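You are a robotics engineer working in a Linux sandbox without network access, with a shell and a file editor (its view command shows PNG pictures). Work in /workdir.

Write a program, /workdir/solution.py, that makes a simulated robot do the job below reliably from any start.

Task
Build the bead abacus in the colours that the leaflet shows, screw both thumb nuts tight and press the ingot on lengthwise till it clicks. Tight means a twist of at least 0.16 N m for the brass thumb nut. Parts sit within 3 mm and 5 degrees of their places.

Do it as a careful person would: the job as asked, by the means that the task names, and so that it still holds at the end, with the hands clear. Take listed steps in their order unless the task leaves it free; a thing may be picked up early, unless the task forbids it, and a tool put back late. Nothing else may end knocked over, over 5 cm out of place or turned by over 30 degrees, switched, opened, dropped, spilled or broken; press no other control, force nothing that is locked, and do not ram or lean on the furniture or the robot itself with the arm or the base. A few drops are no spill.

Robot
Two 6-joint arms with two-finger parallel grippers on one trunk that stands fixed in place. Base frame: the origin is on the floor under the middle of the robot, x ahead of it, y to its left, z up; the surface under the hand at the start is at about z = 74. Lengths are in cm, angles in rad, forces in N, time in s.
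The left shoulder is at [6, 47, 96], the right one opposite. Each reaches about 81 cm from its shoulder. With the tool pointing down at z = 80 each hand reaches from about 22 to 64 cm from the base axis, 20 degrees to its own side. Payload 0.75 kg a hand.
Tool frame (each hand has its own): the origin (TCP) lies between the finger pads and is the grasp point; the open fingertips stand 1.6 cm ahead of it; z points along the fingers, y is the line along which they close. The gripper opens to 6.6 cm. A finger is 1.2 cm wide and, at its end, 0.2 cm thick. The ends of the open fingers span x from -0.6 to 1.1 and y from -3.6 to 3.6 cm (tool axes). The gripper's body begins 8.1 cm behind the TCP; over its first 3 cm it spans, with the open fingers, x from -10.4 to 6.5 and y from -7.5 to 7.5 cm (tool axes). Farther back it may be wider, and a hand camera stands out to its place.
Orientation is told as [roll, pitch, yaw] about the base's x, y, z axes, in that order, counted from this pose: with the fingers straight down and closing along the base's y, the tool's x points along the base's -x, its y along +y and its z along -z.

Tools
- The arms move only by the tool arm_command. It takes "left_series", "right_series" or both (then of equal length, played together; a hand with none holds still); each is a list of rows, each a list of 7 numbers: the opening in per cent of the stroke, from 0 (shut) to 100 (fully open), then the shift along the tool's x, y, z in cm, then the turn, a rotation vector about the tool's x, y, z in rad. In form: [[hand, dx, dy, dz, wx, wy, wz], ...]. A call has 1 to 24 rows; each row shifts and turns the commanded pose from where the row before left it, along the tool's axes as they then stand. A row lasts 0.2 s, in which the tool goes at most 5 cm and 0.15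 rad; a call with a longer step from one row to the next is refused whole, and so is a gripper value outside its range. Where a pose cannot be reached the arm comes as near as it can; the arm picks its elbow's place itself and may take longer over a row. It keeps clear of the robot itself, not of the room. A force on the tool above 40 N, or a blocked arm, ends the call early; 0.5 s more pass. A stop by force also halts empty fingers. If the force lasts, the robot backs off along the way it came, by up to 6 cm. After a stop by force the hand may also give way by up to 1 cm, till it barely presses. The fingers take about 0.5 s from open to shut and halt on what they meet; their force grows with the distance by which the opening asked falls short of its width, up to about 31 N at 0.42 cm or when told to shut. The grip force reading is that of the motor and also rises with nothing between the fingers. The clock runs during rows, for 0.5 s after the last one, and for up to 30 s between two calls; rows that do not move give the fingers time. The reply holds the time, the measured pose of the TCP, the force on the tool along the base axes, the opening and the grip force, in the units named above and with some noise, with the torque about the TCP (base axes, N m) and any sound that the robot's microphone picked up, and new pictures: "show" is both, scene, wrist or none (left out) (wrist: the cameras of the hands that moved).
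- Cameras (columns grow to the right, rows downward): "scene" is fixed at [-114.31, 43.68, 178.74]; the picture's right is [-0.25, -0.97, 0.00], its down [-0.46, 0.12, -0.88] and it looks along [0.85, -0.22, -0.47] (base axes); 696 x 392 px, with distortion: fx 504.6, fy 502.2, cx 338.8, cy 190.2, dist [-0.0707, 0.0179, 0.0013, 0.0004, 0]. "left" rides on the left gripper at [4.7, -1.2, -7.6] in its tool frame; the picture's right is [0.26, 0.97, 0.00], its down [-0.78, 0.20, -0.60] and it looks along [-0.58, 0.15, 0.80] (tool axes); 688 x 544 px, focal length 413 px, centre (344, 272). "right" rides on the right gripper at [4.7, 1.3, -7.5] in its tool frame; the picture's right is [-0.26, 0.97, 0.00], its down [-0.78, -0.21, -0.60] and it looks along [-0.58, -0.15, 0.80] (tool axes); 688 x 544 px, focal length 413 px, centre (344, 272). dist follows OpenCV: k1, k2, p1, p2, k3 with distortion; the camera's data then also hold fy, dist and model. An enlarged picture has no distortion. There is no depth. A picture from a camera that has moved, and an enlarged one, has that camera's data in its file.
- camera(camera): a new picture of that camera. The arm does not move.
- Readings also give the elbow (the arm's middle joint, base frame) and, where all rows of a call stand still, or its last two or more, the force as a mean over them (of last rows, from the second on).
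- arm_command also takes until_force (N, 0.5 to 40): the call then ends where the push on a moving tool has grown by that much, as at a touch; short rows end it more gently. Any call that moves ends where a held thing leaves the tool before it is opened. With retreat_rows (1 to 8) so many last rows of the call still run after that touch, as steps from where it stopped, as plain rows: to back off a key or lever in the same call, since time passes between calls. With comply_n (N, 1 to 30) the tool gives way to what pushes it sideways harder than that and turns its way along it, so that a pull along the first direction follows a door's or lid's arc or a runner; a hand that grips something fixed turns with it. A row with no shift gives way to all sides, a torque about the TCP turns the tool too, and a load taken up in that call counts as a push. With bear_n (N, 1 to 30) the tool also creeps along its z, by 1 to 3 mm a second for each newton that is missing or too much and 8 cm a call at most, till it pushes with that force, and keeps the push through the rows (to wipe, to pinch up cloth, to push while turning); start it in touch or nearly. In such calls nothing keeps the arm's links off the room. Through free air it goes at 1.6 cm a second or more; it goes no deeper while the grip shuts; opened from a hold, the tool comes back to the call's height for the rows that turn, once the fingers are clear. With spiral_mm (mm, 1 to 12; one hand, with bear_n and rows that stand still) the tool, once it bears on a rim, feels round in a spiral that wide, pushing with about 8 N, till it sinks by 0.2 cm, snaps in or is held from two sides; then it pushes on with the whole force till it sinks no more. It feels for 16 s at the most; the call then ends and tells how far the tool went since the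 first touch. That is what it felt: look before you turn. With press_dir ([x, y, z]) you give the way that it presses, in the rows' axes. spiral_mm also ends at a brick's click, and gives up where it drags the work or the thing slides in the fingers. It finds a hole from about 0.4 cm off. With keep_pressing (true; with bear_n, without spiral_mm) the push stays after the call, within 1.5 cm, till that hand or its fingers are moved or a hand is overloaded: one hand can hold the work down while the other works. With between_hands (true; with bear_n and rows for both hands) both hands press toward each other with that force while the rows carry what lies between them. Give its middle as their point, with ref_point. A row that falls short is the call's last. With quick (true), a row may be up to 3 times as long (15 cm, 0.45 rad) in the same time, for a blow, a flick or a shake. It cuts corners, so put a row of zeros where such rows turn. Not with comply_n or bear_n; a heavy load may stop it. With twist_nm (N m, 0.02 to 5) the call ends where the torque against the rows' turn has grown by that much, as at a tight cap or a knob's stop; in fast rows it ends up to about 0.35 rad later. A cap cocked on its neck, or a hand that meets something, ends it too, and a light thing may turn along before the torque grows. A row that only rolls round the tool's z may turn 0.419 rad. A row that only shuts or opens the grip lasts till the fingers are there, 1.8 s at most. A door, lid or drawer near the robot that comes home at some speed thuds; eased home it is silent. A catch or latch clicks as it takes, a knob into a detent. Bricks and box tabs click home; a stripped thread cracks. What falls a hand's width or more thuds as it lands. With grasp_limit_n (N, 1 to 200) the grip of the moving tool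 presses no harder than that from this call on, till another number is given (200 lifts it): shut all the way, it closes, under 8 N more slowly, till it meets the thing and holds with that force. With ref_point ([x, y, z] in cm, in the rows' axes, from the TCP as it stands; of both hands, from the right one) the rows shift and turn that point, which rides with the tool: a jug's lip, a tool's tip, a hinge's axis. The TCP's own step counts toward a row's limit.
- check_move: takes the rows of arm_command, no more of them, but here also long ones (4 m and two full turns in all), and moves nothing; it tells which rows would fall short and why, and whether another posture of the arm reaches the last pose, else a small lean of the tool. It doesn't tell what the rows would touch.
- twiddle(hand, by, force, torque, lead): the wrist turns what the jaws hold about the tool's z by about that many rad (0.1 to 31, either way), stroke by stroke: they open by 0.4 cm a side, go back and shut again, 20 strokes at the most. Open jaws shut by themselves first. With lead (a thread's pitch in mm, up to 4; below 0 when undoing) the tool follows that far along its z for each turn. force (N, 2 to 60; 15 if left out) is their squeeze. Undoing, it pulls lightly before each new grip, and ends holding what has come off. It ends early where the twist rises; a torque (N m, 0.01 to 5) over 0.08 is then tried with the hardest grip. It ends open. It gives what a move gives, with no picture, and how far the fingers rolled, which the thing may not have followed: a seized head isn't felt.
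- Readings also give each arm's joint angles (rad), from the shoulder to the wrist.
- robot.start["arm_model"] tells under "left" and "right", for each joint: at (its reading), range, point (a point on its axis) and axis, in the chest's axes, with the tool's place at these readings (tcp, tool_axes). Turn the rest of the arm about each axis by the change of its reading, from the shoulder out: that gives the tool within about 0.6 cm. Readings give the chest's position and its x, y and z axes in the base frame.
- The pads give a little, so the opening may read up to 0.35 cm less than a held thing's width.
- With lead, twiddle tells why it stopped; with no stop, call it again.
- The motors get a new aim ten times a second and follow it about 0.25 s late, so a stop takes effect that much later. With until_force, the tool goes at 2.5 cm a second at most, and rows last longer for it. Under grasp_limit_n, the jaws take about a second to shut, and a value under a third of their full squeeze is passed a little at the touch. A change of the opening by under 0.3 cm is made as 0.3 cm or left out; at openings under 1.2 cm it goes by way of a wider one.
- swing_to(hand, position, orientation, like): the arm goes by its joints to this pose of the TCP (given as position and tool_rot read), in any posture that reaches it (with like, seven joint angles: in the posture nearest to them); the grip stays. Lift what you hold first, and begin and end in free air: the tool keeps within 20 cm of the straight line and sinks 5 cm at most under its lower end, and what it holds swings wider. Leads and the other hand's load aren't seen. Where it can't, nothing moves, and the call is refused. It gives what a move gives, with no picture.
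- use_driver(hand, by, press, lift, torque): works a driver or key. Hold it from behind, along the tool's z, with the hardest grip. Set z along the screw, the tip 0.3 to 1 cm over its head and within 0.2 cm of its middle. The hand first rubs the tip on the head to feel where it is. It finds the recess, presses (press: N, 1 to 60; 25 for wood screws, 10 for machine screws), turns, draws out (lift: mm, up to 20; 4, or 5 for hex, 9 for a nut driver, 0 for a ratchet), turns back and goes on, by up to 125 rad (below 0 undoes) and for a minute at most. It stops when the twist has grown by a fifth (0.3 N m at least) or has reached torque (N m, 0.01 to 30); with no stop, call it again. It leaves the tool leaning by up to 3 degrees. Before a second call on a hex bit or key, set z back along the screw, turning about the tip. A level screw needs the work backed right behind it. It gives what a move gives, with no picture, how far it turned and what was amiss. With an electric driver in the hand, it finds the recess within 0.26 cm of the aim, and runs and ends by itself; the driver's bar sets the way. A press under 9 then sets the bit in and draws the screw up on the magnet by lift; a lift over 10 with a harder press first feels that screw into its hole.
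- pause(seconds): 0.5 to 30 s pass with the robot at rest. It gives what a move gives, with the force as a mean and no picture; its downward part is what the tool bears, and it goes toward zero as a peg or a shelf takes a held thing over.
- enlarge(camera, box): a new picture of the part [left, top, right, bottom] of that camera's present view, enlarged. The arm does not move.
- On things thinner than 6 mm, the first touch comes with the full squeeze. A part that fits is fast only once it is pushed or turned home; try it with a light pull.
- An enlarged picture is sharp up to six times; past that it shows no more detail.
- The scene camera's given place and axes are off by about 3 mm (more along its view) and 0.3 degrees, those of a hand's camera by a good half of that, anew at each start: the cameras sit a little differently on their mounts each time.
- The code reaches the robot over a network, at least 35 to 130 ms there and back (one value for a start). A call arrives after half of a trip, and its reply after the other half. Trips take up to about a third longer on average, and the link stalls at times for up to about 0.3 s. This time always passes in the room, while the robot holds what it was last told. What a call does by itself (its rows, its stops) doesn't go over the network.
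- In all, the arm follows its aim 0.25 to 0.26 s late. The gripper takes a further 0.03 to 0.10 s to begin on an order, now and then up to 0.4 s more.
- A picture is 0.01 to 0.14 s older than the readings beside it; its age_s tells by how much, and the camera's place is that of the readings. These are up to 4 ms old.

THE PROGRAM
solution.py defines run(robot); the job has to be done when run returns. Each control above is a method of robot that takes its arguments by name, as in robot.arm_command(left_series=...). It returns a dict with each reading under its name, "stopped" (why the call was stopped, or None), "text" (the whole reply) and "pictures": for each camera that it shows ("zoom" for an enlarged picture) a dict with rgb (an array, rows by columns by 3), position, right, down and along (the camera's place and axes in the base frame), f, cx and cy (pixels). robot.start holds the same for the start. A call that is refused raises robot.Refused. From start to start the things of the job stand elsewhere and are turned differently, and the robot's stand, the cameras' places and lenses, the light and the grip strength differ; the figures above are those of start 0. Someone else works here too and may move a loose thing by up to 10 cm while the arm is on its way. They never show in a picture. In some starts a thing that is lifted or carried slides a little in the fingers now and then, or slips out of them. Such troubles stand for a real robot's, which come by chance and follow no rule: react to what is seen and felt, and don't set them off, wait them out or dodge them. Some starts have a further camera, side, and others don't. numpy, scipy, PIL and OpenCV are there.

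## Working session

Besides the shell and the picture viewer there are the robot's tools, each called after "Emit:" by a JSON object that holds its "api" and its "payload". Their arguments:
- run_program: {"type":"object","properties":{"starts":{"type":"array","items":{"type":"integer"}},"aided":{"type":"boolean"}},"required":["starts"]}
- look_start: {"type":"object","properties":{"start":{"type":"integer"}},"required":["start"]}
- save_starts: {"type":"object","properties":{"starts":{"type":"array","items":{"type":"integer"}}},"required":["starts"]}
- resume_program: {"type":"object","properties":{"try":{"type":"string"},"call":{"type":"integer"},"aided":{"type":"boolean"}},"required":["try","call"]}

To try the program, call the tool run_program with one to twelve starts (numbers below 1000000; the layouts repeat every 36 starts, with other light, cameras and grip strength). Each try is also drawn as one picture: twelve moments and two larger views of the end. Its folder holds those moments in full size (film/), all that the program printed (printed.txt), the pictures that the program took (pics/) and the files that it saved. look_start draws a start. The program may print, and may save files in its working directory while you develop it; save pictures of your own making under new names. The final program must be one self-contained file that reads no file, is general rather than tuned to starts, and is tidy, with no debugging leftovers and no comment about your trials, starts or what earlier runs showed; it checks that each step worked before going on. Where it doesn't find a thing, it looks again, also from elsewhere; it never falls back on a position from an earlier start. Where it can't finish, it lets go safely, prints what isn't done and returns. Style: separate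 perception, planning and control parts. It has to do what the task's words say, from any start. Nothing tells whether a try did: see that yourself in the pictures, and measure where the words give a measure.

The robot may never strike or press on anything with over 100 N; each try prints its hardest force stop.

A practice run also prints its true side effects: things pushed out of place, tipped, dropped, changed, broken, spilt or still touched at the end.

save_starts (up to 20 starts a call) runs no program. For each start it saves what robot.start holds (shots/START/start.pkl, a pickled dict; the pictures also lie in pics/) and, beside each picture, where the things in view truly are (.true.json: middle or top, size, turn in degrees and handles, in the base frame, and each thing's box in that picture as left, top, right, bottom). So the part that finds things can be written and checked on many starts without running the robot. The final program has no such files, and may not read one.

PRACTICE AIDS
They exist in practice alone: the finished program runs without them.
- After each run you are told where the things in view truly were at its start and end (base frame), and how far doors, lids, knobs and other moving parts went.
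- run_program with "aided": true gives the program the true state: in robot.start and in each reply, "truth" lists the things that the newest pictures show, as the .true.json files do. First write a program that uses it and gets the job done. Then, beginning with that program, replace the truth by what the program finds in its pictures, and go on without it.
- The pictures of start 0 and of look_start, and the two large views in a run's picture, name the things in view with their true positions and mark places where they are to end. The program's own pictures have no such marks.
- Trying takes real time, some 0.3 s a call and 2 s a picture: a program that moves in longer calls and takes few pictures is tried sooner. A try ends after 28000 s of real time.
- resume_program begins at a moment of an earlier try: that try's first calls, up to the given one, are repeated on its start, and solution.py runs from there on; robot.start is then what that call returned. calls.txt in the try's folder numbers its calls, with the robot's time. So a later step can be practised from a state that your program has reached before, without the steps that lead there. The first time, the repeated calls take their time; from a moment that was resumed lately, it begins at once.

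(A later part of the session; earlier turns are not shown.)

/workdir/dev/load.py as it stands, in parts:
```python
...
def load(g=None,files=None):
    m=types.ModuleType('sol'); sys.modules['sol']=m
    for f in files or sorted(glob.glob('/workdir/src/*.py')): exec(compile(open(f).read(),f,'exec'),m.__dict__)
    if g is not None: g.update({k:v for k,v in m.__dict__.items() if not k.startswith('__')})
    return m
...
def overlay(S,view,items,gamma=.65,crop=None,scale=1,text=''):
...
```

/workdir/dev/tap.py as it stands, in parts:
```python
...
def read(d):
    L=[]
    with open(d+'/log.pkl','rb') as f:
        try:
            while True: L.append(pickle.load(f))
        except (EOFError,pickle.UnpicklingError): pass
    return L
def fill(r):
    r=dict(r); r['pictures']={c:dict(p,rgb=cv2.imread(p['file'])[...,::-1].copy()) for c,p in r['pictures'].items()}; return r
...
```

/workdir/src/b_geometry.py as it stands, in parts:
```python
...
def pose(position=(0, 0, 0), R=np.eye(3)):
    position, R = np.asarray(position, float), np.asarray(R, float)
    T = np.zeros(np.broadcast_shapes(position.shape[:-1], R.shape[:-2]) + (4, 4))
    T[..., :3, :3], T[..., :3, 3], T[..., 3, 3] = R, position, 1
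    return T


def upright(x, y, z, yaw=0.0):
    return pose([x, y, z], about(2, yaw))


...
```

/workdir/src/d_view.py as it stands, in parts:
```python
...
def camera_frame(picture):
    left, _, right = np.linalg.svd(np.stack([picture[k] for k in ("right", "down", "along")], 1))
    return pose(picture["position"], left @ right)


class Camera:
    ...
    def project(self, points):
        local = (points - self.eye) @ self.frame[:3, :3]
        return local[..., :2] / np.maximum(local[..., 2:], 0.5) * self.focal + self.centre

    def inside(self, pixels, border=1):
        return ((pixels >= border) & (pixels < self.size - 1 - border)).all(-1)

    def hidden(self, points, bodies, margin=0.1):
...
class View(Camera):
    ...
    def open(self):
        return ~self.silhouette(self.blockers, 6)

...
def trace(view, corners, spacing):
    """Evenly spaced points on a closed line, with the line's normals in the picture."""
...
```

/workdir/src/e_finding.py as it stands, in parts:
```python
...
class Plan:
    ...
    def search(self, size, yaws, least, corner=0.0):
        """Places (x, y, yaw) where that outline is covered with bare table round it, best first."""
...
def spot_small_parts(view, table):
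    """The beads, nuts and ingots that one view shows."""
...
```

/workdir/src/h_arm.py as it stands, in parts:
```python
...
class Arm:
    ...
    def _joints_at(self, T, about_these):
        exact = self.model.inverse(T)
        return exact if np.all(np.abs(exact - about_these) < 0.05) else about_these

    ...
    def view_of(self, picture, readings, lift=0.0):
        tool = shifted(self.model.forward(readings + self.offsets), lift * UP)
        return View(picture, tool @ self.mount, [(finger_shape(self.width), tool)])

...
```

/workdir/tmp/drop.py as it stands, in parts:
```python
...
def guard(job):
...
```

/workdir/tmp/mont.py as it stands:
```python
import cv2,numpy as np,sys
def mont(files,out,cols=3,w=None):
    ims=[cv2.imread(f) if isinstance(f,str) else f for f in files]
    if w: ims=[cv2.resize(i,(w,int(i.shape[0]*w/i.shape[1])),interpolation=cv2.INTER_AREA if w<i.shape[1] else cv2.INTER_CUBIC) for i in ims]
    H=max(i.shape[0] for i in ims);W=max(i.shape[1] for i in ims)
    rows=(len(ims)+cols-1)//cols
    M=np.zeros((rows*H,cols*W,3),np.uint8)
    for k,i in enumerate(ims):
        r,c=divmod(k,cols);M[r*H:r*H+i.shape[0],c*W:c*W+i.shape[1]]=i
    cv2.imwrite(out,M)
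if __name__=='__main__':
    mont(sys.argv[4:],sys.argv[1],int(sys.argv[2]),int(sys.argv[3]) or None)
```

```bash
cd /workdir && grep -nE "TASK|SETBACK|SURVEY|NONE" runs/034_start57664/trace.txt | head -48 | cut -c1-200; for d in runs/02[4-9]_* runs/034_*; do [ -f $d/trace.txt ] && python3 - $d <<'EOF'
import sys,re
L=open(sys.argv[1]+'/trace.txt').read().splitlines()
i=[k for k,l in enumerate(L) if 'TASK' in l and 'ingot' in l and 'slot' in l]
if i:
    s=L[i[0]:]; p=[k for k,l in enumerate(s) if ' press ' in l]
    if p:
        h=[re.search(r'\[(.*?)\]',l).group(1) for l in s[:p[0]] if ' held ' in l and '[' in l]
        f=[]
        for l in s[p[0]:]:
            if ' press ' not in l: break
            f.append(re.search(r'F (\S+).*z (\S+)',l).expand(r'\1@\2').replace('@92','@').replace('@93','@1')+('*' if 'snap' in l else ''))
        print(sys.argv[1][5:],'|',h[0],'|',h[-1],'|',' '.join(f))
EOF
done
```

```text
2:  31   52.4 SURVEY rounds 1 foot [36.0 0.5] 91 {'beam': 1, 'rail': 1, 'yellow': 3, 'red': 5, 'ingot': 1, 'green': 4, 'white': 3, 'nut': 2} mounted 0
6:  33   66.5 TASK left green [27.1 11.4] tilt 0 cost 0.4 to [40 20]
15:  48  104.1 TASK right yellow [25.0 5.6] tilt 10 cost 0.4 to [34 -16]
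24:  63  139.3 TASK left red [23.2 -3.3] tilt 0 cost 0.6 to [36 24]
26:  66  145.9   part red sup 0.00 n 0 x14 NONE 
27:  66  145.9 !!!! SETBACK in pick : the red part isn't where it was
29: 130  262.2 SURVEY rounds 3 foot [36.1 0.8] 91 {'beam': 1, 'rail': 1, 'ingot': 1, 'nut': 2, 'red': 4, 'yellow': 3, 'white': 3, 'green': 4} mounted 0
32: 132  276.0   mounted red sup 0.11 n 36 NONE
33: 132  276.0   mounted red sup 0.06 n 36 NONE
36: 134  281.1   mounted red sup 0.12 n 34 NONE
37: 134  281.1   mounted red sup 0.05 n 40 NONE
40: 137  288.0   mounted red sup 0.14 n 37 NONE
41: 137  288.0   mounted red sup 0.30 n 37 NONE
43: 137  288.0 TASK left red [19.9 15.1] tilt 20 cost 1.8 to [40 26]
52: 152  323.9 TASK right nut [21.4 -15.2] tilt 25 cost 1.0 to [34 -28]
60: 164  344.2 TASK right red [27.8 -14.4] tilt 0 cost 0.3 to [46 -34]
69: 178  373.1 TASK left ingot [45.2 -1.2] tilt 25 cost 1.6 to [46 24]
78: 191  399.7 TASK right foot [36.3 0.9] tilt 10 cost 0.6 to [29 0]
86: 263  529.5 SURVEY rounds 5 foot [29.0 0.1] 101 {'beam': 1, 'rail': 1, 'yellow': 3, 'white': 3, 'ingot': 1, 'red': 4, 'nut': 2, 'green': 4} mounted 0
87: 263  529.5 TASK left red [53.2 23.5] tilt 10 cost 2.0 slot [4.4 2.4]
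105: 288  571.3 TASK left green [40.0 19.9] tilt 10 cost 0.2 slot [0.0 2.4]
123: 309  600.2 TASK left red [39.9 25.7] tilt 10 cost 0.3 slot [-4.4 2.4]
149: 332  632.4   mounted red sup 0.19 n 37 NONE
152: 335  639.2   mounted red sup 0.41 n 51 NONE
155: 338  649.6   mounted red sup 0.32 n 38 NONE
157: 338  649.6 TASK left white [34.5 28.8] tilt 0 cost 0.3 slot [4.4 4.0]
176: 361  685.1 TASK right white [51.0 -15.3] tilt 10 cost 2.0 slot [-4.4 4.0]
194: 379  711.4 TASK right red [46.0 -34.1] tilt 10 cost 0.2 slot [0.0 4.0]
219: 400  742.5 TASK right white [29.6 -20.3] tilt 0 cost 0.3 slot [0.0 5.6]
237: 418  767.8 TASK right green [24.3 -25.6] tilt 10 cost 0.8 slot [-4.4 5.6]
256: 439  801.1 TASK left green [28.8 22.7] tilt 0 cost 2.4 slot [4.4 5.6]
282: 461  832.0   mounted red sup 0.24 n 33 NONE
283: 461  832.0   mounted red sup 0.16 n 37 NONE
286: 464  840.1   mounted red sup 0.16 n 50 NONE
287: 464  840.1   mounted red sup 0.29 n 48 NONE
290: 467  849.1   mounted red sup 0.38 n 34 NONE
291: 467  849.1   mounted red sup 0.19 n 32 NONE
293: 467  849.1 TASK left green [22.2 34.9] tilt 10 cost 1.4 slot [0.0 7.2]
312: 488  890.9 TASK right red [37.2 -22.4] tilt 0 cost 2.3 slot [-4.4 7.2]
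330: 507  916.0 !!!! SETBACK in attempt : a part is missing or out of reach
332: 570 1027.8 SURVEY rounds 7 foot [28.8 -0.2] 103 {'beam': 1, 'rail': 1, 'yellow': 3, 'nut': 2, 'ingot': 1} mounted 11
335: 572 1038.5   mounted red sup 0.24 n 37 NONE
338: 574 1044.0   mounted red sup 0.16 n 44 NONE
341: 577 1051.1   mounted red sup 0.22 n 36 NONE
343: 577 1051.1 !!!! SETBACK in attempt : a part is missing or out of reach
345: 640 1163.5 SURVEY rounds 9 foot [28.8 -0.2] 103 {'beam': 1, 'rail': 1, 'nut': 2, 'yellow': 3, 'ingot': 1} mounted 11
348: 642 1174.6   mounted red sup 0.22 n 37 NONE
351: 644 1180.0   mounted red sup 0.07 n 43 NONE
024_start123 | 0.03 -0.03 2.16 | 0.04 -0.16 2.16 | 7.3@1.07 10.7@1.05 15.7@1.03 16.3@.94*
024_start125 | -0.06 0.01 1.99 | -0.28 0.06 2.02 | 6.7@.55 12.7@.53 15.0@.51 15.7@.35 18.3@.23*
024_start127 | -0.13 0.05 2.18 | -0.05 -0.05 2.17 | 5.1@.91 9.9@.89 13.7@.87 16.1@.76*
024_start128 | 0.11 0.11 2.33 | 0.17 0.10 2.29 | 6.8@.98 13.0@.96 15.8@.96 17.4@.87*
024_start130 | -0.02 -0.03 2.39 | 0.00 0.10 2.38 | 4.8@1.05 10.6@1.04 15.7@1.03 16.7@1.01 19.6@.92*
025_start128 | 0.08 0.09 2.36 | -0.15 -0.12 2.45 | 4.5@.93 9.2@.91 12.0@.74 15.1@.73 17.7@.73 20.5@.62*
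025_start129 | -0.00 -0.03 2.20 | 0.06 -0.16 2.16 | 5.6@1.05 10.3@1.02 13.1@.99 17.2@.92*
025_start132 | -0.15 -0.02 2.33 | -0.31 -0.13 2.36 | 7.0@1.28 9.6@1.26 14.4@1.24 16.8@1.23 19.4@1.15*
025_start133 | -0.03 -0.03 2.17 | -0.00 0.04 2.16 | 4.3@1.10 11.3@1.02 14.1@1.00 17.7@.98 18.9@.94*
025_start134 | 0.07 -0.01 2.24 | 0.07 0.12 2.21 | 4.7@.90 8.8@.89 15.8@.87 16.8@.86 20.4@.76*
025_start135 | 0.15 -0.01 2.43 | 0.11 0.06 2.36 | 4.9@1.11 8.9@1.10 12.3@1.09 15.2@1.02*
029_start13006 | 0.07 0.02 2.34 | -0.07 -0.09 2.29 | 9.8@.83 12.5@.82 14.0@.82 16.9@.81 21.7@.73*
029_start14015 | -0.01 -0.03 2.29 | 0.05 0.13 2.19 | 6.2@.95 10.5@.91 12.9@.89 15.7@.80*
029_start3019 | -0.03 0.03 2.23 | -0.20 -0.12 2.27 | 4.8@1.01 10.7@.99 12.3@.97 17.4@.96 17.5@.90*
029_start5002 | -0.01 -0.01 2.26 | 0.04 -0.10 2.23 | 6.2@1.11 8.6@1.10 15.1@1.04 15.8@1.03 17.9@.98*
029_start7004 | -0.04 0.09 2.38 | -0.07 0.13 2.35 | 7.3@1.11 11.5@1.10 13.6@1.10 17.4@.99*
029_start9022 | 0.03 -0.04 2.11 | -0.02 -0.02 2.01 | 6.3@.72 8.3@.70 13.3@.57 15.3@.47 17.7@.14*
034_start10 | 0.16 -0.01 2.10 | 0.02 0.03 2.01 | 7.0@.61 9.9@.56 14.4@.47 12.5@91.94 15.7@91.95 18.4@91.93 22.6@91.93 24.4@91.93 26.8@91.93 35.4@91.92
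034_start18037 | 0.13 -0.19 2.21 | 0.28 -0.10 2.14 | 7.4@.98 12.5@.93 15.2@.92 19.5@.83*
034_start26185 | -0.06 -0.06 2.29 | -0.06 -0.14 2.28 | 6.1@1.21 11.3@1.18 15.4@1.17 18.7@1.09*
034_start37863 | -0.09 -0.06 2.13 | -0.26 -0.02 2.12 | 3.7@.97 8.7@.96 14.7@.95 14.9@.94 18.7@.82*
034_start49733 | 0.07 -0.16 2.11 | 0.15 -0.18 2.02 | 8.7@.78 13.2@.61 13.8@.60 16.5@.58 18.1@.21*
034_start65526 | -0.01 0.04 2.12 | -0.10 0.01 2.06 | 5.0@.60 9.4@.51 10.7@.35 12.9@.09 18.0@.09 19.0@.08 21.0@.08 23.6@.07 28.9@.07
034_start69129 | -0.08 -0.04 2.23 | -0.04 -0.13 2.20 | 7.5@.87 9.3@.86 13.7@.83 16.1@.74*
034_start72732 | -0.11 -0.00 2.26 | 0.00 -0.01 2.18 | 7.3@.96 10.7@.89 10.1@.82 14.3@.79 16.4@.57*
034_start76334 | 0.14 -0.06 1.98 | 0.23 -0.10 1.98 | 7.7@.81 10.7@.79 16.6@.77 19.1@.66*
034_start79936 | 0.01 0.10 2.35 | 0.07 0.08 2.25 | 6.2@.81 8.9@.80 14.6@.75 17.4@.75 17.3@.66*
034_start83527 | 0.06 -0.00 2.35 | 0.14 -0.01 2.35 | 6.4@.77 14.5@.73 13.6@.72 17.3@.65*
```

```bash
cd /workdir && ls runs/034_start57664 | grep -v '^im' ; ls runs/034_start57664/film; ls runs/034_start57664/im00[6-9]* | head -30; cat tmp/mont2.py; ls runs/034_start57664/*.json runs/034_start57664/*.txt 2>/dev/null
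```

```text
calls.txt
film
film.png
log.pkl
pics
printed.txt
solution.py
trace.txt
00_0s.png
01_50s.png
02_104s.png
03_167s.png
04_276s.png
05_437s.png
06_606s.png
07_830s.png
08_1028s.png
09_1267s.png
10_1482s.png
11_1736s.png
runs/034_start57664/im0065_left.png
runs/034_start57664/im0073_left.png
runs/034_start57664/im0075_left.png
runs/034_start57664/im0077_left.png
runs/034_start57664/im0080_left.png
runs/034_start57664/im0082_left.png
runs/034_start57664/im0084_left.png
runs/034_start57664/im0087_right.png
runs/034_start57664/im0089_right.png
runs/034_start57664/im0091_right.png
runs/034_start57664/im0094_right.png
runs/034_start57664/im0096_right.png
runs/034_start57664/im0098_right.png
import sys,json
import numpy as np
from PIL import Image, ImageDraw
out=sys.argv[1]; files=sys.argv[2:]
W,H=688,544
n=len(files); cols=min(3,n)
M=Image.new('RGB',(W*cols,H*((n+cols-1)//cols)))
for i,f in enumerate(files):
    im=Image.open(f).convert('RGB').resize((W,H)); j=json.load(open(f.replace('.png','.json')))
    ImageDraw.Draw(im).text((5,5),f+' '+str(j['position'])+' '+str(j['along']),fill=(255,255,0))
    M.paste(im,((i%cols)*W,(i//cols)*H))
M.save(out)
runs/034_start57664/calls.txt
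runs/034_start57664/printed.txt
runs/034_start57664/trace.txt
```

View /workdir/runs/034_start57664/film.png

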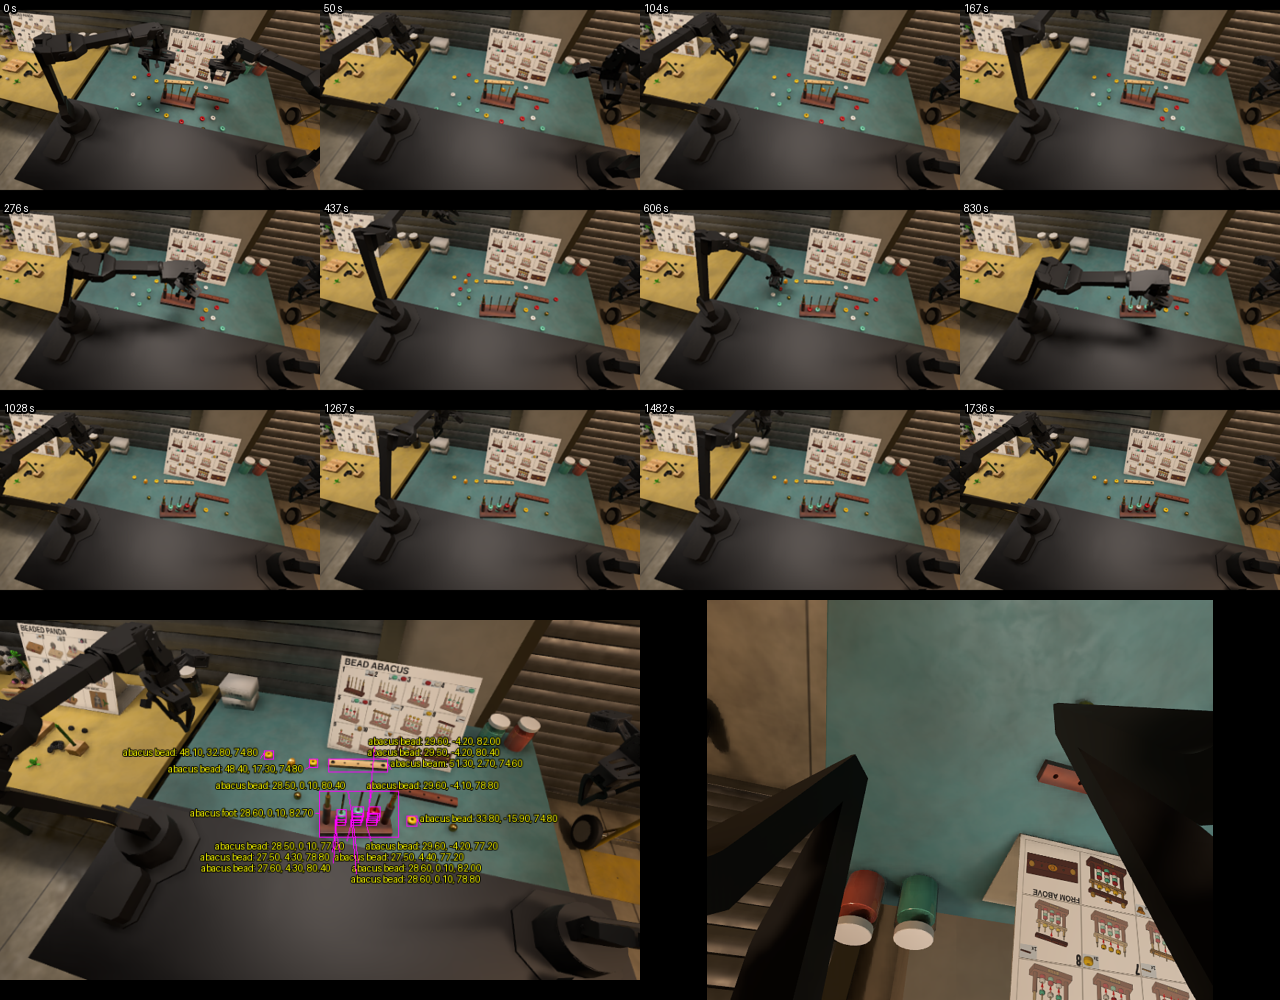

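```bash
cd /workdir && cat > tmp/mont3.py <<'EOF'
import sys,cv2,numpy as np
out=sys.argv[1]; files=sys.argv[2:]; cols=4 if len(files)>6 else min(3,len(files)); W,H=(480,380) if len(files)>6 else (640,506)
M=np.zeros((H*((len(files)+cols-1)//cols),W*cols,3),np.uint8)
for i,f in enumerate(files):
    im=cv2.resize(cv2.imread(f),(W,H),interpolation=cv2.INTER_AREA); cv2.putText(im,f.split('/')[-1],(4,14),0,.45,(0,255,255),1)
    M[(i//cols)*H:(i//cols+1)*H,(i%cols)*W:(i%cols+1)*W]=im
cv2.imwrite(out,M)
EOF
d=runs/034_start57664; python3 tmp/mont3.py tmp/m1.png $d/im0065_left.png $(ls $d/im00[7-9]* | head -11)
```

```text
(no output)
```

View /workdir/tmp/m1.png

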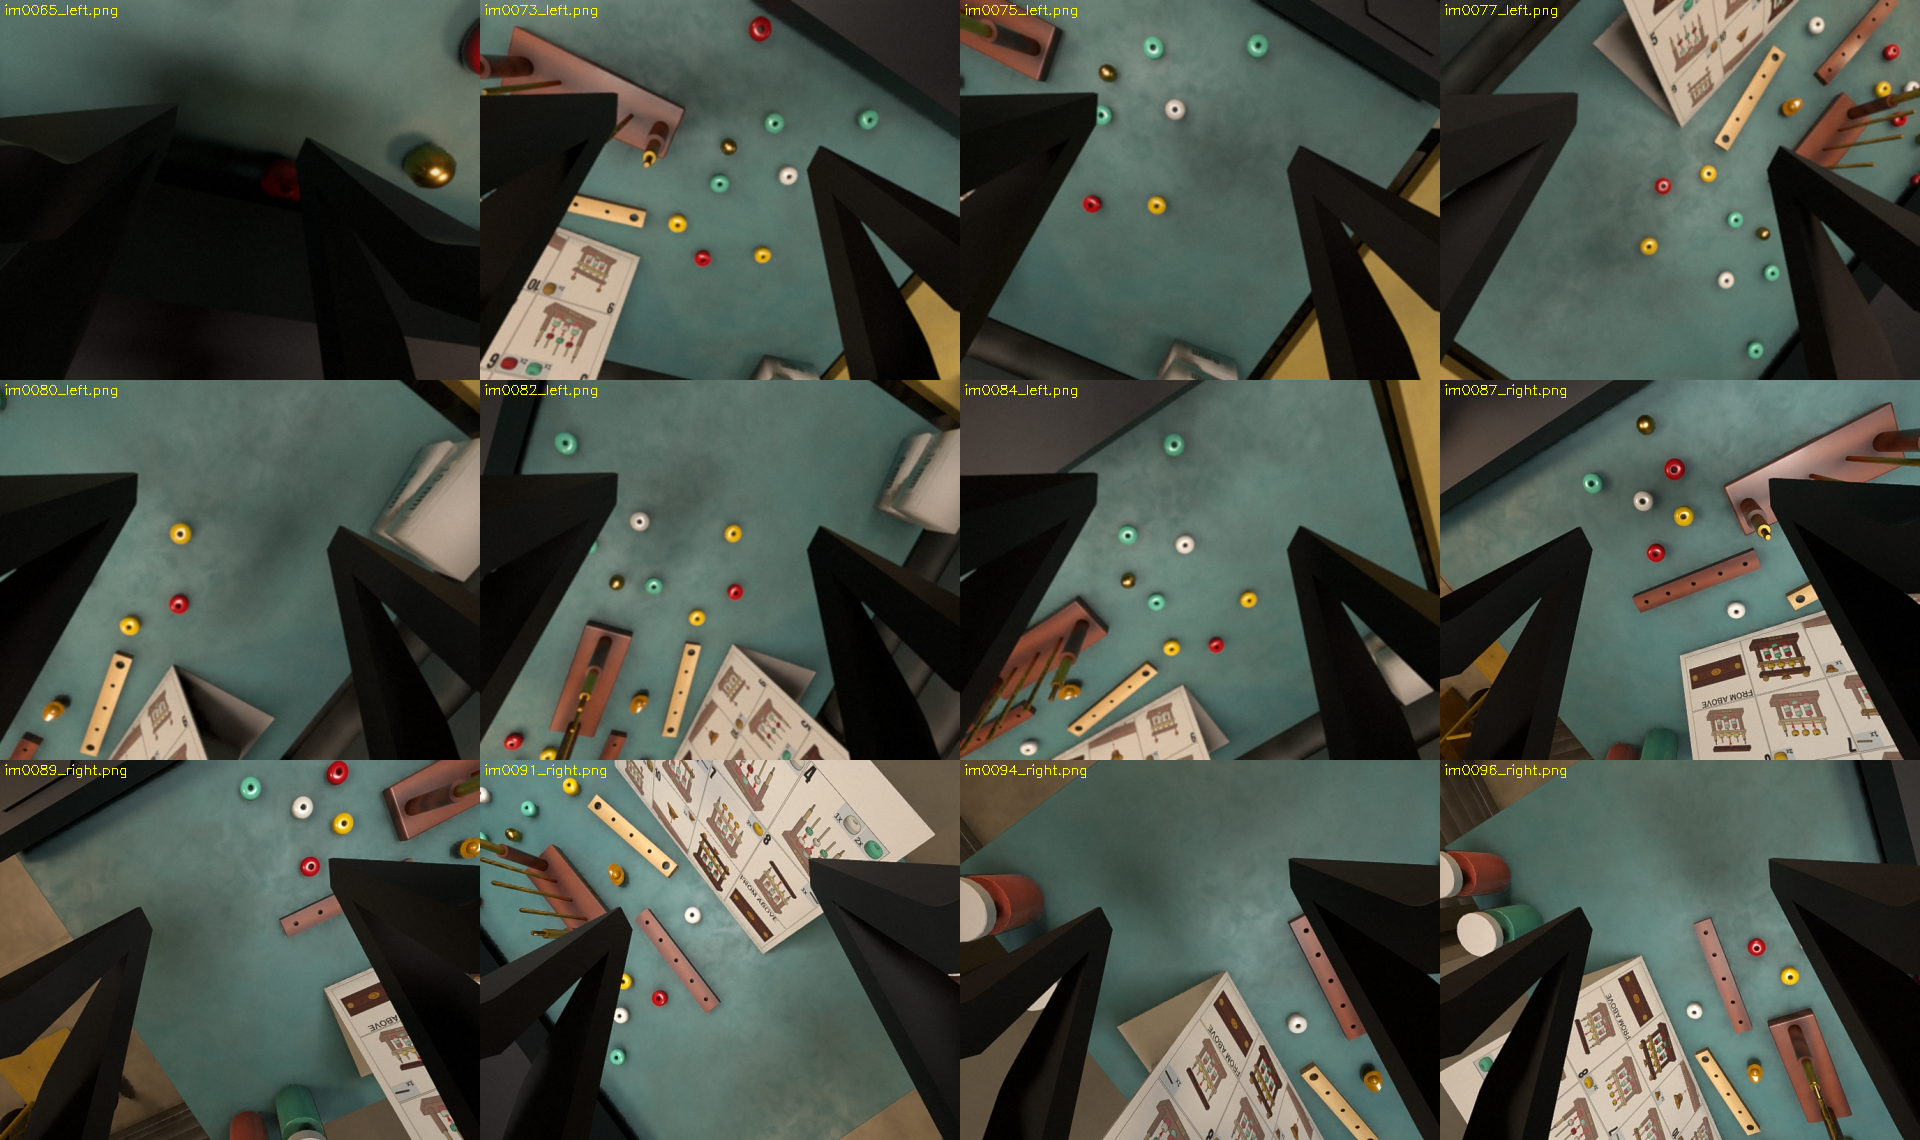

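```bash
cd /workdir && cat dev/load.py | head -30; cat > tmp/w1.py <<'EOF'
import sys; sys.path.insert(0,'dev')
from tap import read,fill
import numpy as np,cv2
L=read('runs/034_start57664')
r=fill(L[65][2]); p=r['pictures']['left']; print({k:v for k,v in p.items() if k not in('rgb',)})
def hit(u,v,z):
    d=np.array(p['along'])+np.array(p['right'])*(u-p['cx'])/p['f']+np.array(p['down'])*(v-p['cy'])/p['f']
    return (np.array(p['position'])+d*(z-p['position'][2])/d[2]).round(2)
im=p['rgb']; big=np.clip((im/255.)**0.45*300,0,255).astype(np.uint8)
cv2.imwrite('tmp/m1.png',cv2.resize(big[100:420,200:688,::-1],None,fx=2.5,fy=2.5,interpolation=cv2.INTER_CUBIC))
print('hole',hit(408,256,75.5),'nut',hit(615,236,75.1))
EOF
python3 tmp/w1.py; grep -n "CAL" runs/034_start57664/trace.txt
```

```text
import glob,types,sys,pickle,numpy as np
np.set_printoptions(precision=2,suppress=True,linewidth=170)
def source(): return '\n\n'.join(open(f).read() for f in sorted(glob.glob('/workdir/src/*.py')))
def load(g=None,files=None):
    m=types.ModuleType('sol'); sys.modules['sol']=m
    for f in files or sorted(glob.glob('/workdir/src/*.py')): exec(compile(open(f).read(),f,'exec'),m.__dict__)
    if g is not None: g.update({k:v for k,v in m.__dict__.items() if not k.startswith('__')})
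    return m
sys.path.insert(0,'/workdir/tmp')
from mont import mont
import cv2
def overlay(S,view,items,gamma=.65,crop=None,scale=1,text=''):
    im=(255*(np.clip(view.rgb,0,255)/255)**gamma).astype(np.uint8)[...,::-1].copy(); o=np.zeros(2)
    if crop is not None:
        c,r=crop; M=np.array([[scale,0,r*scale-c[0]*scale],[0,scale,r*scale-c[1]*scale]],float); im=cv2.warpAffine(im,M,(int(2*r*scale),int(2*r*scale)),flags=cv2.INTER_CUBIC); o=M[:,2]
    elif scale!=1: im=cv2.warpAffine(im,np.array([[scale,0,0],[0,scale,0.]]),tuple((view.size*scale).astype(int)))
    for it in items:
        P,N=S.visible_edges(view,it[0],it[1],it[2] if len(it)>2 else ())
        if not len(P): continue
        uv=view.project(P); m,c=S.find_edges(view,uv,N,1.)
        for p,ok in zip(uv*scale+o,(abs(m)<1.3)&(c>.03)): cv2.circle(im,tuple(np.round(p*8).astype(int)),6,(255,80,0) if ok else (255,0,255),-1,cv2.LINE_AA,3)
    cv2.putText(im,text,(3,14),0,.5,(255,255,255),1); return im
def shapefit(S,make,x0,cases,sig=None,iters=6,sp0=3):
    """cases: (view,T,freedom,blockers,args); alternates pose fits with shape steps (joint GN via Schur)"""
    x=np.array(x0,float); x0=x.copy(); Ts=[c[1] for c in cases]; sig=np.full(len(x),.2) if sig is None else np.array(sig)
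    for it in range(iters):
        H=np.diag(1/sig**2); g=-(x-x0)/sig**2; sp=max(1,sp0*.6**it); sup=[]
        for i,(v,T0,fr,bl,args) in enumerate(cases):
            sh=make(*args,*x); f=S.fit_pose(v,sh,T0,fr,start=Ts[i],blockers=bl,spread=sp); T=Ts[i]=f.pose; sup.append(f.support)
            P,N=S.visible_edges(v,sh,T,bl); uv=v.project(P); m,c=S.find_edges(v,uv,N,sp); w=.3*c**2/(c**2+.04**2)/(1+(m/sp)**2)**2
{'position': array([27.82, -1.73, 89.71]), 'right': array([ 0.254 , -0.967 , -0.0194]), 'down': array([-0.7556, -0.2109,  0.6202]), 'along': array([-0.6038, -0.1428, -0.7842]), 'f': 413.4, 'cx': 344.0, 'cy': 272.0, 'age_s': 0.094, 'file': '/workdir/runs/034_start57664/im0065_left.png'}
hole [18.44 -6.71 75.5 ] nut [ 21.44 -14.75  75.1 ]
1:  31   52.4 CAL True [0.8 -0.0 0.1 -1.6 -1.7 1.0][0.14 -0.12 0.67] [-0.1 0.0 -0.1 -0.0 0.1 -1.6][0.23 0.07 -0.05]
```

View /workdir/tmp/m1.png

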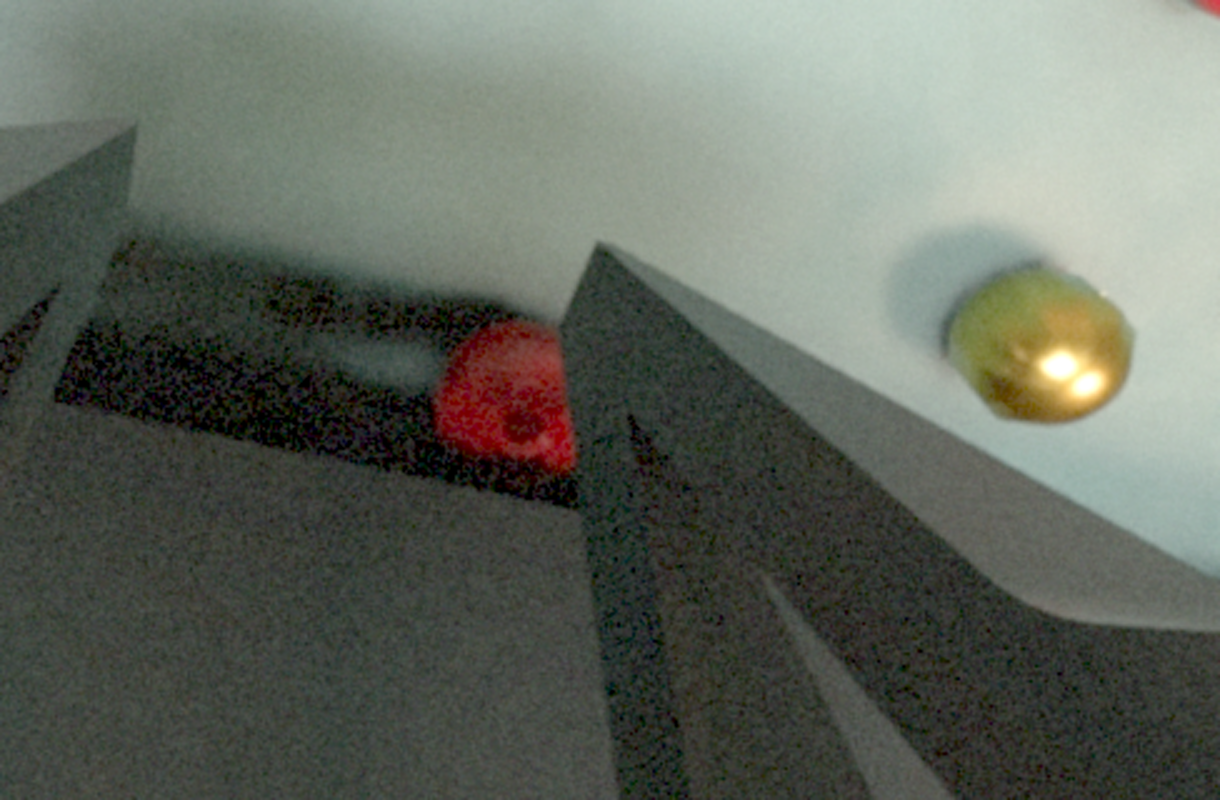

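```bash
cd /workdir && cat > dev/logged.py <<'EOF'
"""dev only: rebuilds the views of a logged run"""
import sys; sys.path.insert(0,'/workdir/dev')
from tap import read,fill,Tap
import numpy as np,re
def arms_of(S,d,L=None):
    L=L or read(d)
    class R: start=fill(L[0][2])
    arms={s:S.Arm(R,s) for s in ('left','right')}; arms['left'].partner,arms['right'].partner=arms['right'],arms['left']
    cal=[l for l in open(d+'/trace.txt') if ' CAL True' in l][0]; v=[np.array(x.split(),float) for x in re.findall(r'\[(.*?)\]',cal)]
    for a,o,m in zip(arms.values(),v[::2],v[1::2]): a.offsets=np.radians(o); a.mount=a.told_mount@S.pose(m)
    return arms,L
def view(S,arms,L,n):
    r=fill(L[n][2]); (side,p),=r['pictures'].items(); a=arms[side]
    k=n
    while side+'_joint angles' not in L[k][2]: k-=1
    a.reply=L[k][2]
    return a.view_of(p,a._joints_at(S.camera_frame(p)@np.linalg.inv(a.told_mount),a.reading))
def shots(L,a,b): return [n for n in range(a,b) if L[n][0]=='camera']
EOF
cat > tmp/w2.py <<'EOF'
import sys; sys.path.insert(0,'dev')
from load import *; from logged import *
S=load(); arms,L=arms_of(S,'runs/034_start57664')
P=np.array([18.44,-6.9,74.8]); tiles=[]
for n in shots(L,66,131)+shots(L,192,264):
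    v=view(S,arms,L,n); px=v.project(P)
    if v.inside(px,-20):
        hid=v.hidden(P[None],v.blockers)[0]
        print(n,px.round(),v.eye.round(),'hidden' if hid else '',[(p.kind,p.xy.round(1)) for p in S.spot_small_parts(v,74) if np.linalg.norm(p.xy-P[:2])<3])
        if not hid: tiles.append(overlay(S,v,[(S.SHAPES['red'],S.upright(*P[:2],74))],gamma=.5,crop=(px,70),scale=3,text=str(n)))
cv2.imwrite('tmp/m1.png',np.hstack(tiles[:5]))
EOF
python3 tmp/w2.py
```

```text
77 [669. 260.] [ 57.  26. 122.]  []
91 [ 79. 336.] [ 57. -26. 123.] hidden []
96 [676. 338.] [ 36. -35. 121.] hidden []
98 [643. 221.] [ 22. -31. 117.] hidden []
103 [ 92. 203.] [ 26.  21. 115.] hidden []
105 [ 51. 247.] [ 31.  44. 117.] hidden []
114 [312. 523.] [ 23.  41. 117.]  []
117 [485. 130.] [ 26. -20. 115.]  []
119 [563. 198.] [ 31. -44. 117.] hidden []
126 [297. 505.] [ 37. -43. 121.]  []
128 [375. 432.] [ 23. -41. 118.]  []
206 [47. 29.] [ 27.  16. 114.]  []
217 [ 75. 479.] [ 23.  37. 116.]  []
220 [470.  34.] [ 27. -15. 114.]  []
222 [599.  30.] [ 32. -39. 117.]  []
224 [-19. 179.] [ 55. -31. 122.]  []
227 [638. 504.] [ 51. -46. 113.] hidden []
229 [518. 489.] [ 36. -40. 120.]  []
231 [552. 385.] [ 22. -37. 117.]  []
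240 [666. 256.] [ 57.  26. 122.]  []
254 [ 78. 334.] [ 57. -26. 123.] hidden []
259 [677. 336.] [ 36. -35. 120.] hidden []
261 [643. 223.] [ 22. -31. 117.] hidden []
```

View /workdir/tmp/m1.png

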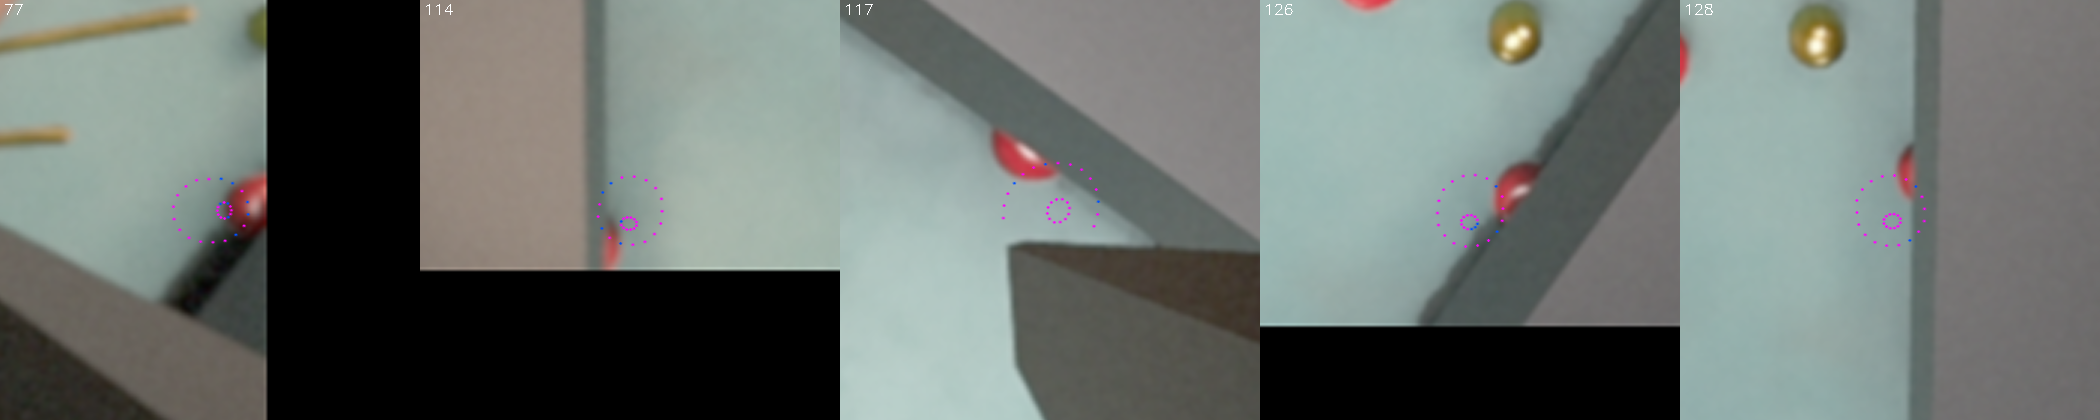

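```bash
cd /workdir && for d in runs/034_*; do echo "== $d"; grep -nE "SETBACK|MISS|STAGED|edgewise|NOTE|CRASH|Error" $d/trace.txt | grep -v "missing or out" | cut -c1-170 | head -9; done; python3 - <<'EOF'
import pickle,numpy as np
r=pickle.load(open('/workdir/runs/033_start0/guard.pkl','rb'))
r=sorted(r,key=lambda e:e[2])
for h,yaw,x,last in r[:8]: print(round(np.degrees(np.arccos(abs(h[2,2])))),round(np.degrees(yaw)),x,last[:100].replace('\n',' '))
EOF
```

```text
== runs/034_start10
16:  47   85.5 !!!! SETBACK in pick : the fingers didn't close on the rail
450: 618 1001.8   MISS loose rise 0.82
452: 620 1003.5   MISS loose rise 1.74
453: 621 1005.5   thread MISS
== runs/034_start18037
13:  40   78.7 !!!! SETBACK in perform : a part slipped out of the left hand
143: 251  460.1 !!!! SETBACK in pick : the white part isn't where it was
443: 587  967.4   MISS loose rise 0.97
445: 589  969.2   MISS loose rise 1.78
446: 590  971.0   thread MISS
554: 700 1156.5   MISS loose rise 0.86
556: 702 1158.5   MISS loose rise 1.66
557: 703 1160.4   thread MISS
== runs/034_start26185
47: 122  238.1 !!!! SETBACK in pick : the fingers didn't close on the green
== runs/034_start37863
401: 493  788.6 !!!! SETBACK in perform : a part slipped out of the right hand
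445: 567  908.3   MISS loose rise 0.86
447: 569  910.1   MISS loose rise 1.63
448: 570  911.9   thread MISS
674: 816 1312.0   thread MISS
== runs/034_start49733
295: 373  605.9 !!!! SETBACK in perform : a part slipped out of the left hand
== runs/034_start57664
27:  66  145.9 !!!! SETBACK in pick : the red part isn't where it was
== runs/034_start65526
10:  36   73.9 !!!! SETBACK in pick : the yellow part isn't where it was
668: 789 1290.3 !!!! SETBACK in snap : the ingot doesn't click
719: 908 1496.7 !!!! SETBACK in snap : the ingot doesn't click
== runs/034_start69129
629: 732 1256.8   thread MISS
== runs/034_start72732
407: 497  828.3   thread MISS
416: 508  845.8   thread MISS
== runs/034_start76334
48:  92  196.2 !!!! SETBACK in pick : the fingers didn't close on the red
== runs/034_start79936
208: 265  433.1 !!!! SETBACK in pick : the fingers didn't close on the red
== runs/034_start83527
399: 496  791.8   thread MISS
433: 533  850.7   MISS loose rise 0.86
435: 535  852.8   MISS loose rise 1.78
436: 536  854.8   thread MISS
662: 770 1262.1   thread MISS
35 0 17.25 right hand would fall short: row 3 (row 3: the arm would meet the robot's body; short by 0.4 cm and 
50 180 17.25 right hand would fall short: row 3 (row 3: the arm would meet the robot's body; short by 0.4 cm and 
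42 180 17.5 right hand would fall short: row 3 (row 3: the arm would meet the robot's body; short by 0.5 cm and 
25 0 17.75 right hand would fall short: row 3 (row 3: the arm would meet the robot's body; short by 0.4 cm and 
35 180 17.75 right hand would fall short: row 3 (row 3: the arm would meet the robot's body; short by 0.5 cm and 
28 180 18.0 right hand would fall short: row 3 (row 3: the arm would meet the robot's body; short by 0.5 cm and 
20 180 18.25 right hand would fall short: row 3 (row 3: the arm would meet the robot's body; short by 0.5 cm and 
15 0 18.5 right hand would fall short: row 3 (row 3: the arm would meet the robot's body; short by 0.4 cm and 
```

```bash
cd /workdir && head -22 runs/034_start10/trace.txt | cut -c1-190; echo; sed -n 395,428p runs/034_start72732/trace.txt | cut -c1-150; echo; sed -n 620,640p runs/034_start69129/trace.txt | cut -c1-150
```

```text
  31   51.5 CAL True [-0.5 0.3 -0.4 0.7 0.5 -1.8][0.03 -0.00 0.05] [0.2 0.1 -0.2 0.6 -1.0 3.6][0.11 0.27 0.50]
  31   51.5 SURVEY rounds 1 foot [41.2 2.1] 90 {'beam': 1, 'rail': 1, 'green': 4, 'red': 5, 'white': 3, 'yellow': 3, 'nut': 2, 'ingot': 1} mounted 0
  32   64.6   travel [34 16 82] err [-0.1 -0.0 -0.1] 13.1s
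  33   64.6   part beam sup 1.00 n 222 x2 [0.07 0.11 -0.02][0.0 -0.0 0.1] 
  35   68.0   settle in 1 [-0.03 0.12 0.00]
  35   68.0   aim off 0.12 in 0 lean 20.0
  36   69.1   grip w 2.63
  37   69.1   held sup 0.91 n 160 [0.34 0.02 2.04] d[-0.05 0.02 0.04][0.1 -0.3 -0.2]
setback a part slipped out of the left hand
  41   77.7   travel [30 45 104] err [-0.1 -0.1 0.1] 3.4s
  42   80.1   travel [41 -40 82] err [-0.3 0.1 -0.2] 2.4s
  43   80.1   part rail sup 1.00 n 221 x2 [0.01 -0.03 0.00][-0.0 -0.0 -0.1] 
  45   83.4   settle in 1 [-0.13 -0.07 0.05]
  46   84.4   aim off 0.15 in 1 lean 0.3
  47   85.5   grip w 0.00
  47   85.5 !!!! SETBACK in pick : the fingers didn't close on the rail
setback the fingers didn't close on the rail
  50   91.2   travel [30 -45 104] err [0.2 -0.0 -0.0] 2.5s
 110  196.3 SURVEY rounds 3 foot [41.1 2.2] 90 {'beam': 1, 'rail': 1, 'nut': 2, 'white': 3, 'yellow': 3, 'green': 4, 'red': 5, 'ingot': 1} mounted 0
 111  211.3   travel [49 12 109] err [-0.1 0.1 0.3] 15.0s
 112  211.3 leaflet ['rgr', 'wrw', 'gwg', 'rgr', 'yyy']
 112  211.3 SEEN 0 of 0 seated 0

 486  812.5   settle in 1 [-0.04 -0.10 -0.06]
 486  812.5   aim off 0.11 in 0 lean 0.4
 487  813.7   grip w 2.94
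 488  813.7   held sup 1.00 n 202 [-0.12 0.01 1.82] d[-0.02 0.01 -0.00][-0.0 0.2 -0.0]
 490  820.2   travel [33 -2 98] err [-0.1 -0.1 0.1] 3.9s
 491  820.2   held sup 0.94 n 202 [-0.17 -0.00 1.81] d[-0.05 -0.01 -0.00][-0.0 -0.3 -0.0]
 491  820.2   foot sup 0.81 n 295 [0.05 0.15 0.03][-0.0 -0.2 -0.1] 
 493  823.7   settle in 1 [0.04 -0.00 0.09]
 494  823.7   held sup 0.96 n 202 [-0.19 -0.02 1.82] d[-0.02 -0.02 0.00][-0.0 -0.1 -0.0]
 494  823.7   aim off 0.06 in 0 lean 0.3
 495  826.1   sink 1.74 -> [-0.03 -0.14 -0.78] F 9.6
 496  826.1   held sup 0.96 n 204 [-0.20 0.00 1.92] d[-0.01 0.02 0.11][-0.1 -0.2 0.0]
 497  828.3   thread MISS
 499  836.0   travel [24 2 100] err [0.0 -0.1 0.3] 7.7s
 500  836.0   held sup 0.96 n 205 [-0.04 -0.13 1.77] d[0.15 -0.13 -0.15][-0.1 -1.0 0.1]
 500  836.0   foot sup 0.85 n 157 [-0.34 -0.10 -0.08][-0.0 0.3 0.9] 
 502  839.9   settle in 1 [0.01 -0.14 -0.20]
 503  839.9   held sup 0.98 n 205 [-0.03 -0.14 1.81] d[0.02 -0.02 0.04][-0.0 -0.0 -0.1]
 505  842.1   aim off 0.07 in 2 lean 1.9
 506  843.7   sink 1.32 -> [0.08 -0.00 -0.45] F 5.6
 507  843.7   held sup 0.96 n 204 [-0.01 -0.11 1.81] d[0.02 0.03 0.00][0.0 1.0 0.1]
 508  845.8   thread MISS
 510  853.5   travel [31 -1 100] err [0.1 -0.0 0.2] 7.7s
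 511  853.5   held sup 0.92 n 201 [-0.18 -0.01 1.85] d[-0.17 0.10 0.04][0.0 0.5 -0.1]
 511  853.5   foot sup 0.94 n 163 [0.14 0.11 -0.04][0.0 -0.1 0.1] 
 513  857.2   settle in 1 [-0.02 -0.08 0.01]
 514  857.2   held sup 0.95 n 202 [-0.16 -0.03 1.81] d[0.02 -0.02 -0.03][0.0 0.1 -0.0]
 521  864.5   aim off 0.08 in 7 lean 0.4
 522  866.3   sink 1.48 -> [0.04 0.15 -1.30] F 1.8
 523  866.3   held sup 0.97 n 203 [-0.17 -0.01 1.82] d[-0.01 0.02 0.01][0.0 0.0 -0.0]
 523  866.3   thread depth 0.83
 525  869.5   aim off 0.02 in 1 lean 0.3
 528  876.3   travel [20 -1 107] err [-0.0 0.0 0.1] 3.5s
 529  876.3   foot sup 0.89 n 623 [0.00 -0.21 -0.14][0.0 -0.1 0.1] 

 722 1240.1   held sup 0.91 n 80 [-0.08 -0.04 2.23] d[0.05 -0.04 0.08][-0.0 -0.5 -0.5]
 724 1248.2   travel [23 1 96] err [0.2 -0.5 0.1] 5.3s
 725 1248.2   held sup 0.93 n 80 [-0.23 0.01 2.22] d[-0.15 0.04 -0.01][0.0 0.2 -0.5]
 725 1248.2   foot sup 0.76 n 390 [0.07 0.01 -0.12][0.1 -0.0 0.1] 
 727 1251.7   settle in 1 [0.09 0.25 0.41]
 728 1251.7   held sup 0.95 n 80 [-0.25 0.03 2.22] d[-0.02 0.02 -0.00][0.1 -0.5 -0.1]
 729 1252.9   aim off 0.08 in 1 lean 0.6
 730 1254.8   sink 1.84 -> [-0.06 0.01 -1.16] F 6.0
 731 1254.8   held sup 0.93 n 80 [-0.25 0.02 2.19] d[0.00 -0.01 -0.02][0.1 -0.1 -0.3]
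 732 1256.8   thread MISS
 734 1264.5   travel [31 1 97] err [0.0 0.1 -0.1] 7.7s
 735 1264.5   held sup 0.99 n 80 [-0.09 -0.12 2.18] d[0.16 -0.14 -0.01][-0.1 1.0 0.5]
 735 1264.5   foot sup 0.84 n 389 [-0.41 -0.22 -0.16][-0.0 0.7 0.0] 
 737 1268.1   settle in 1 [-0.14 -0.07 0.07]
 738 1268.1   held sup 0.97 n 80 [-0.07 -0.11 2.21] d[0.02 0.00 0.02][0.3 0.2 0.2]
 739 1269.4   aim off 0.02 in 1 lean 0.7
 740 1271.0   sink 1.34 -> [-0.03 0.00 -1.10] F 5.6
 741 1271.0   held sup 0.98 n 82 [-0.04 -0.13 2.20] d[0.02 -0.02 -0.00][0.2 0.0 0.0]
 741 1271.0   thread depth 0.56
 742 1272.9   press F 7.5 [0.00 -0.00] z 92.87 
 743 1274.5   press F 9.3 [-0.01 -0.01] z 92.86 
```

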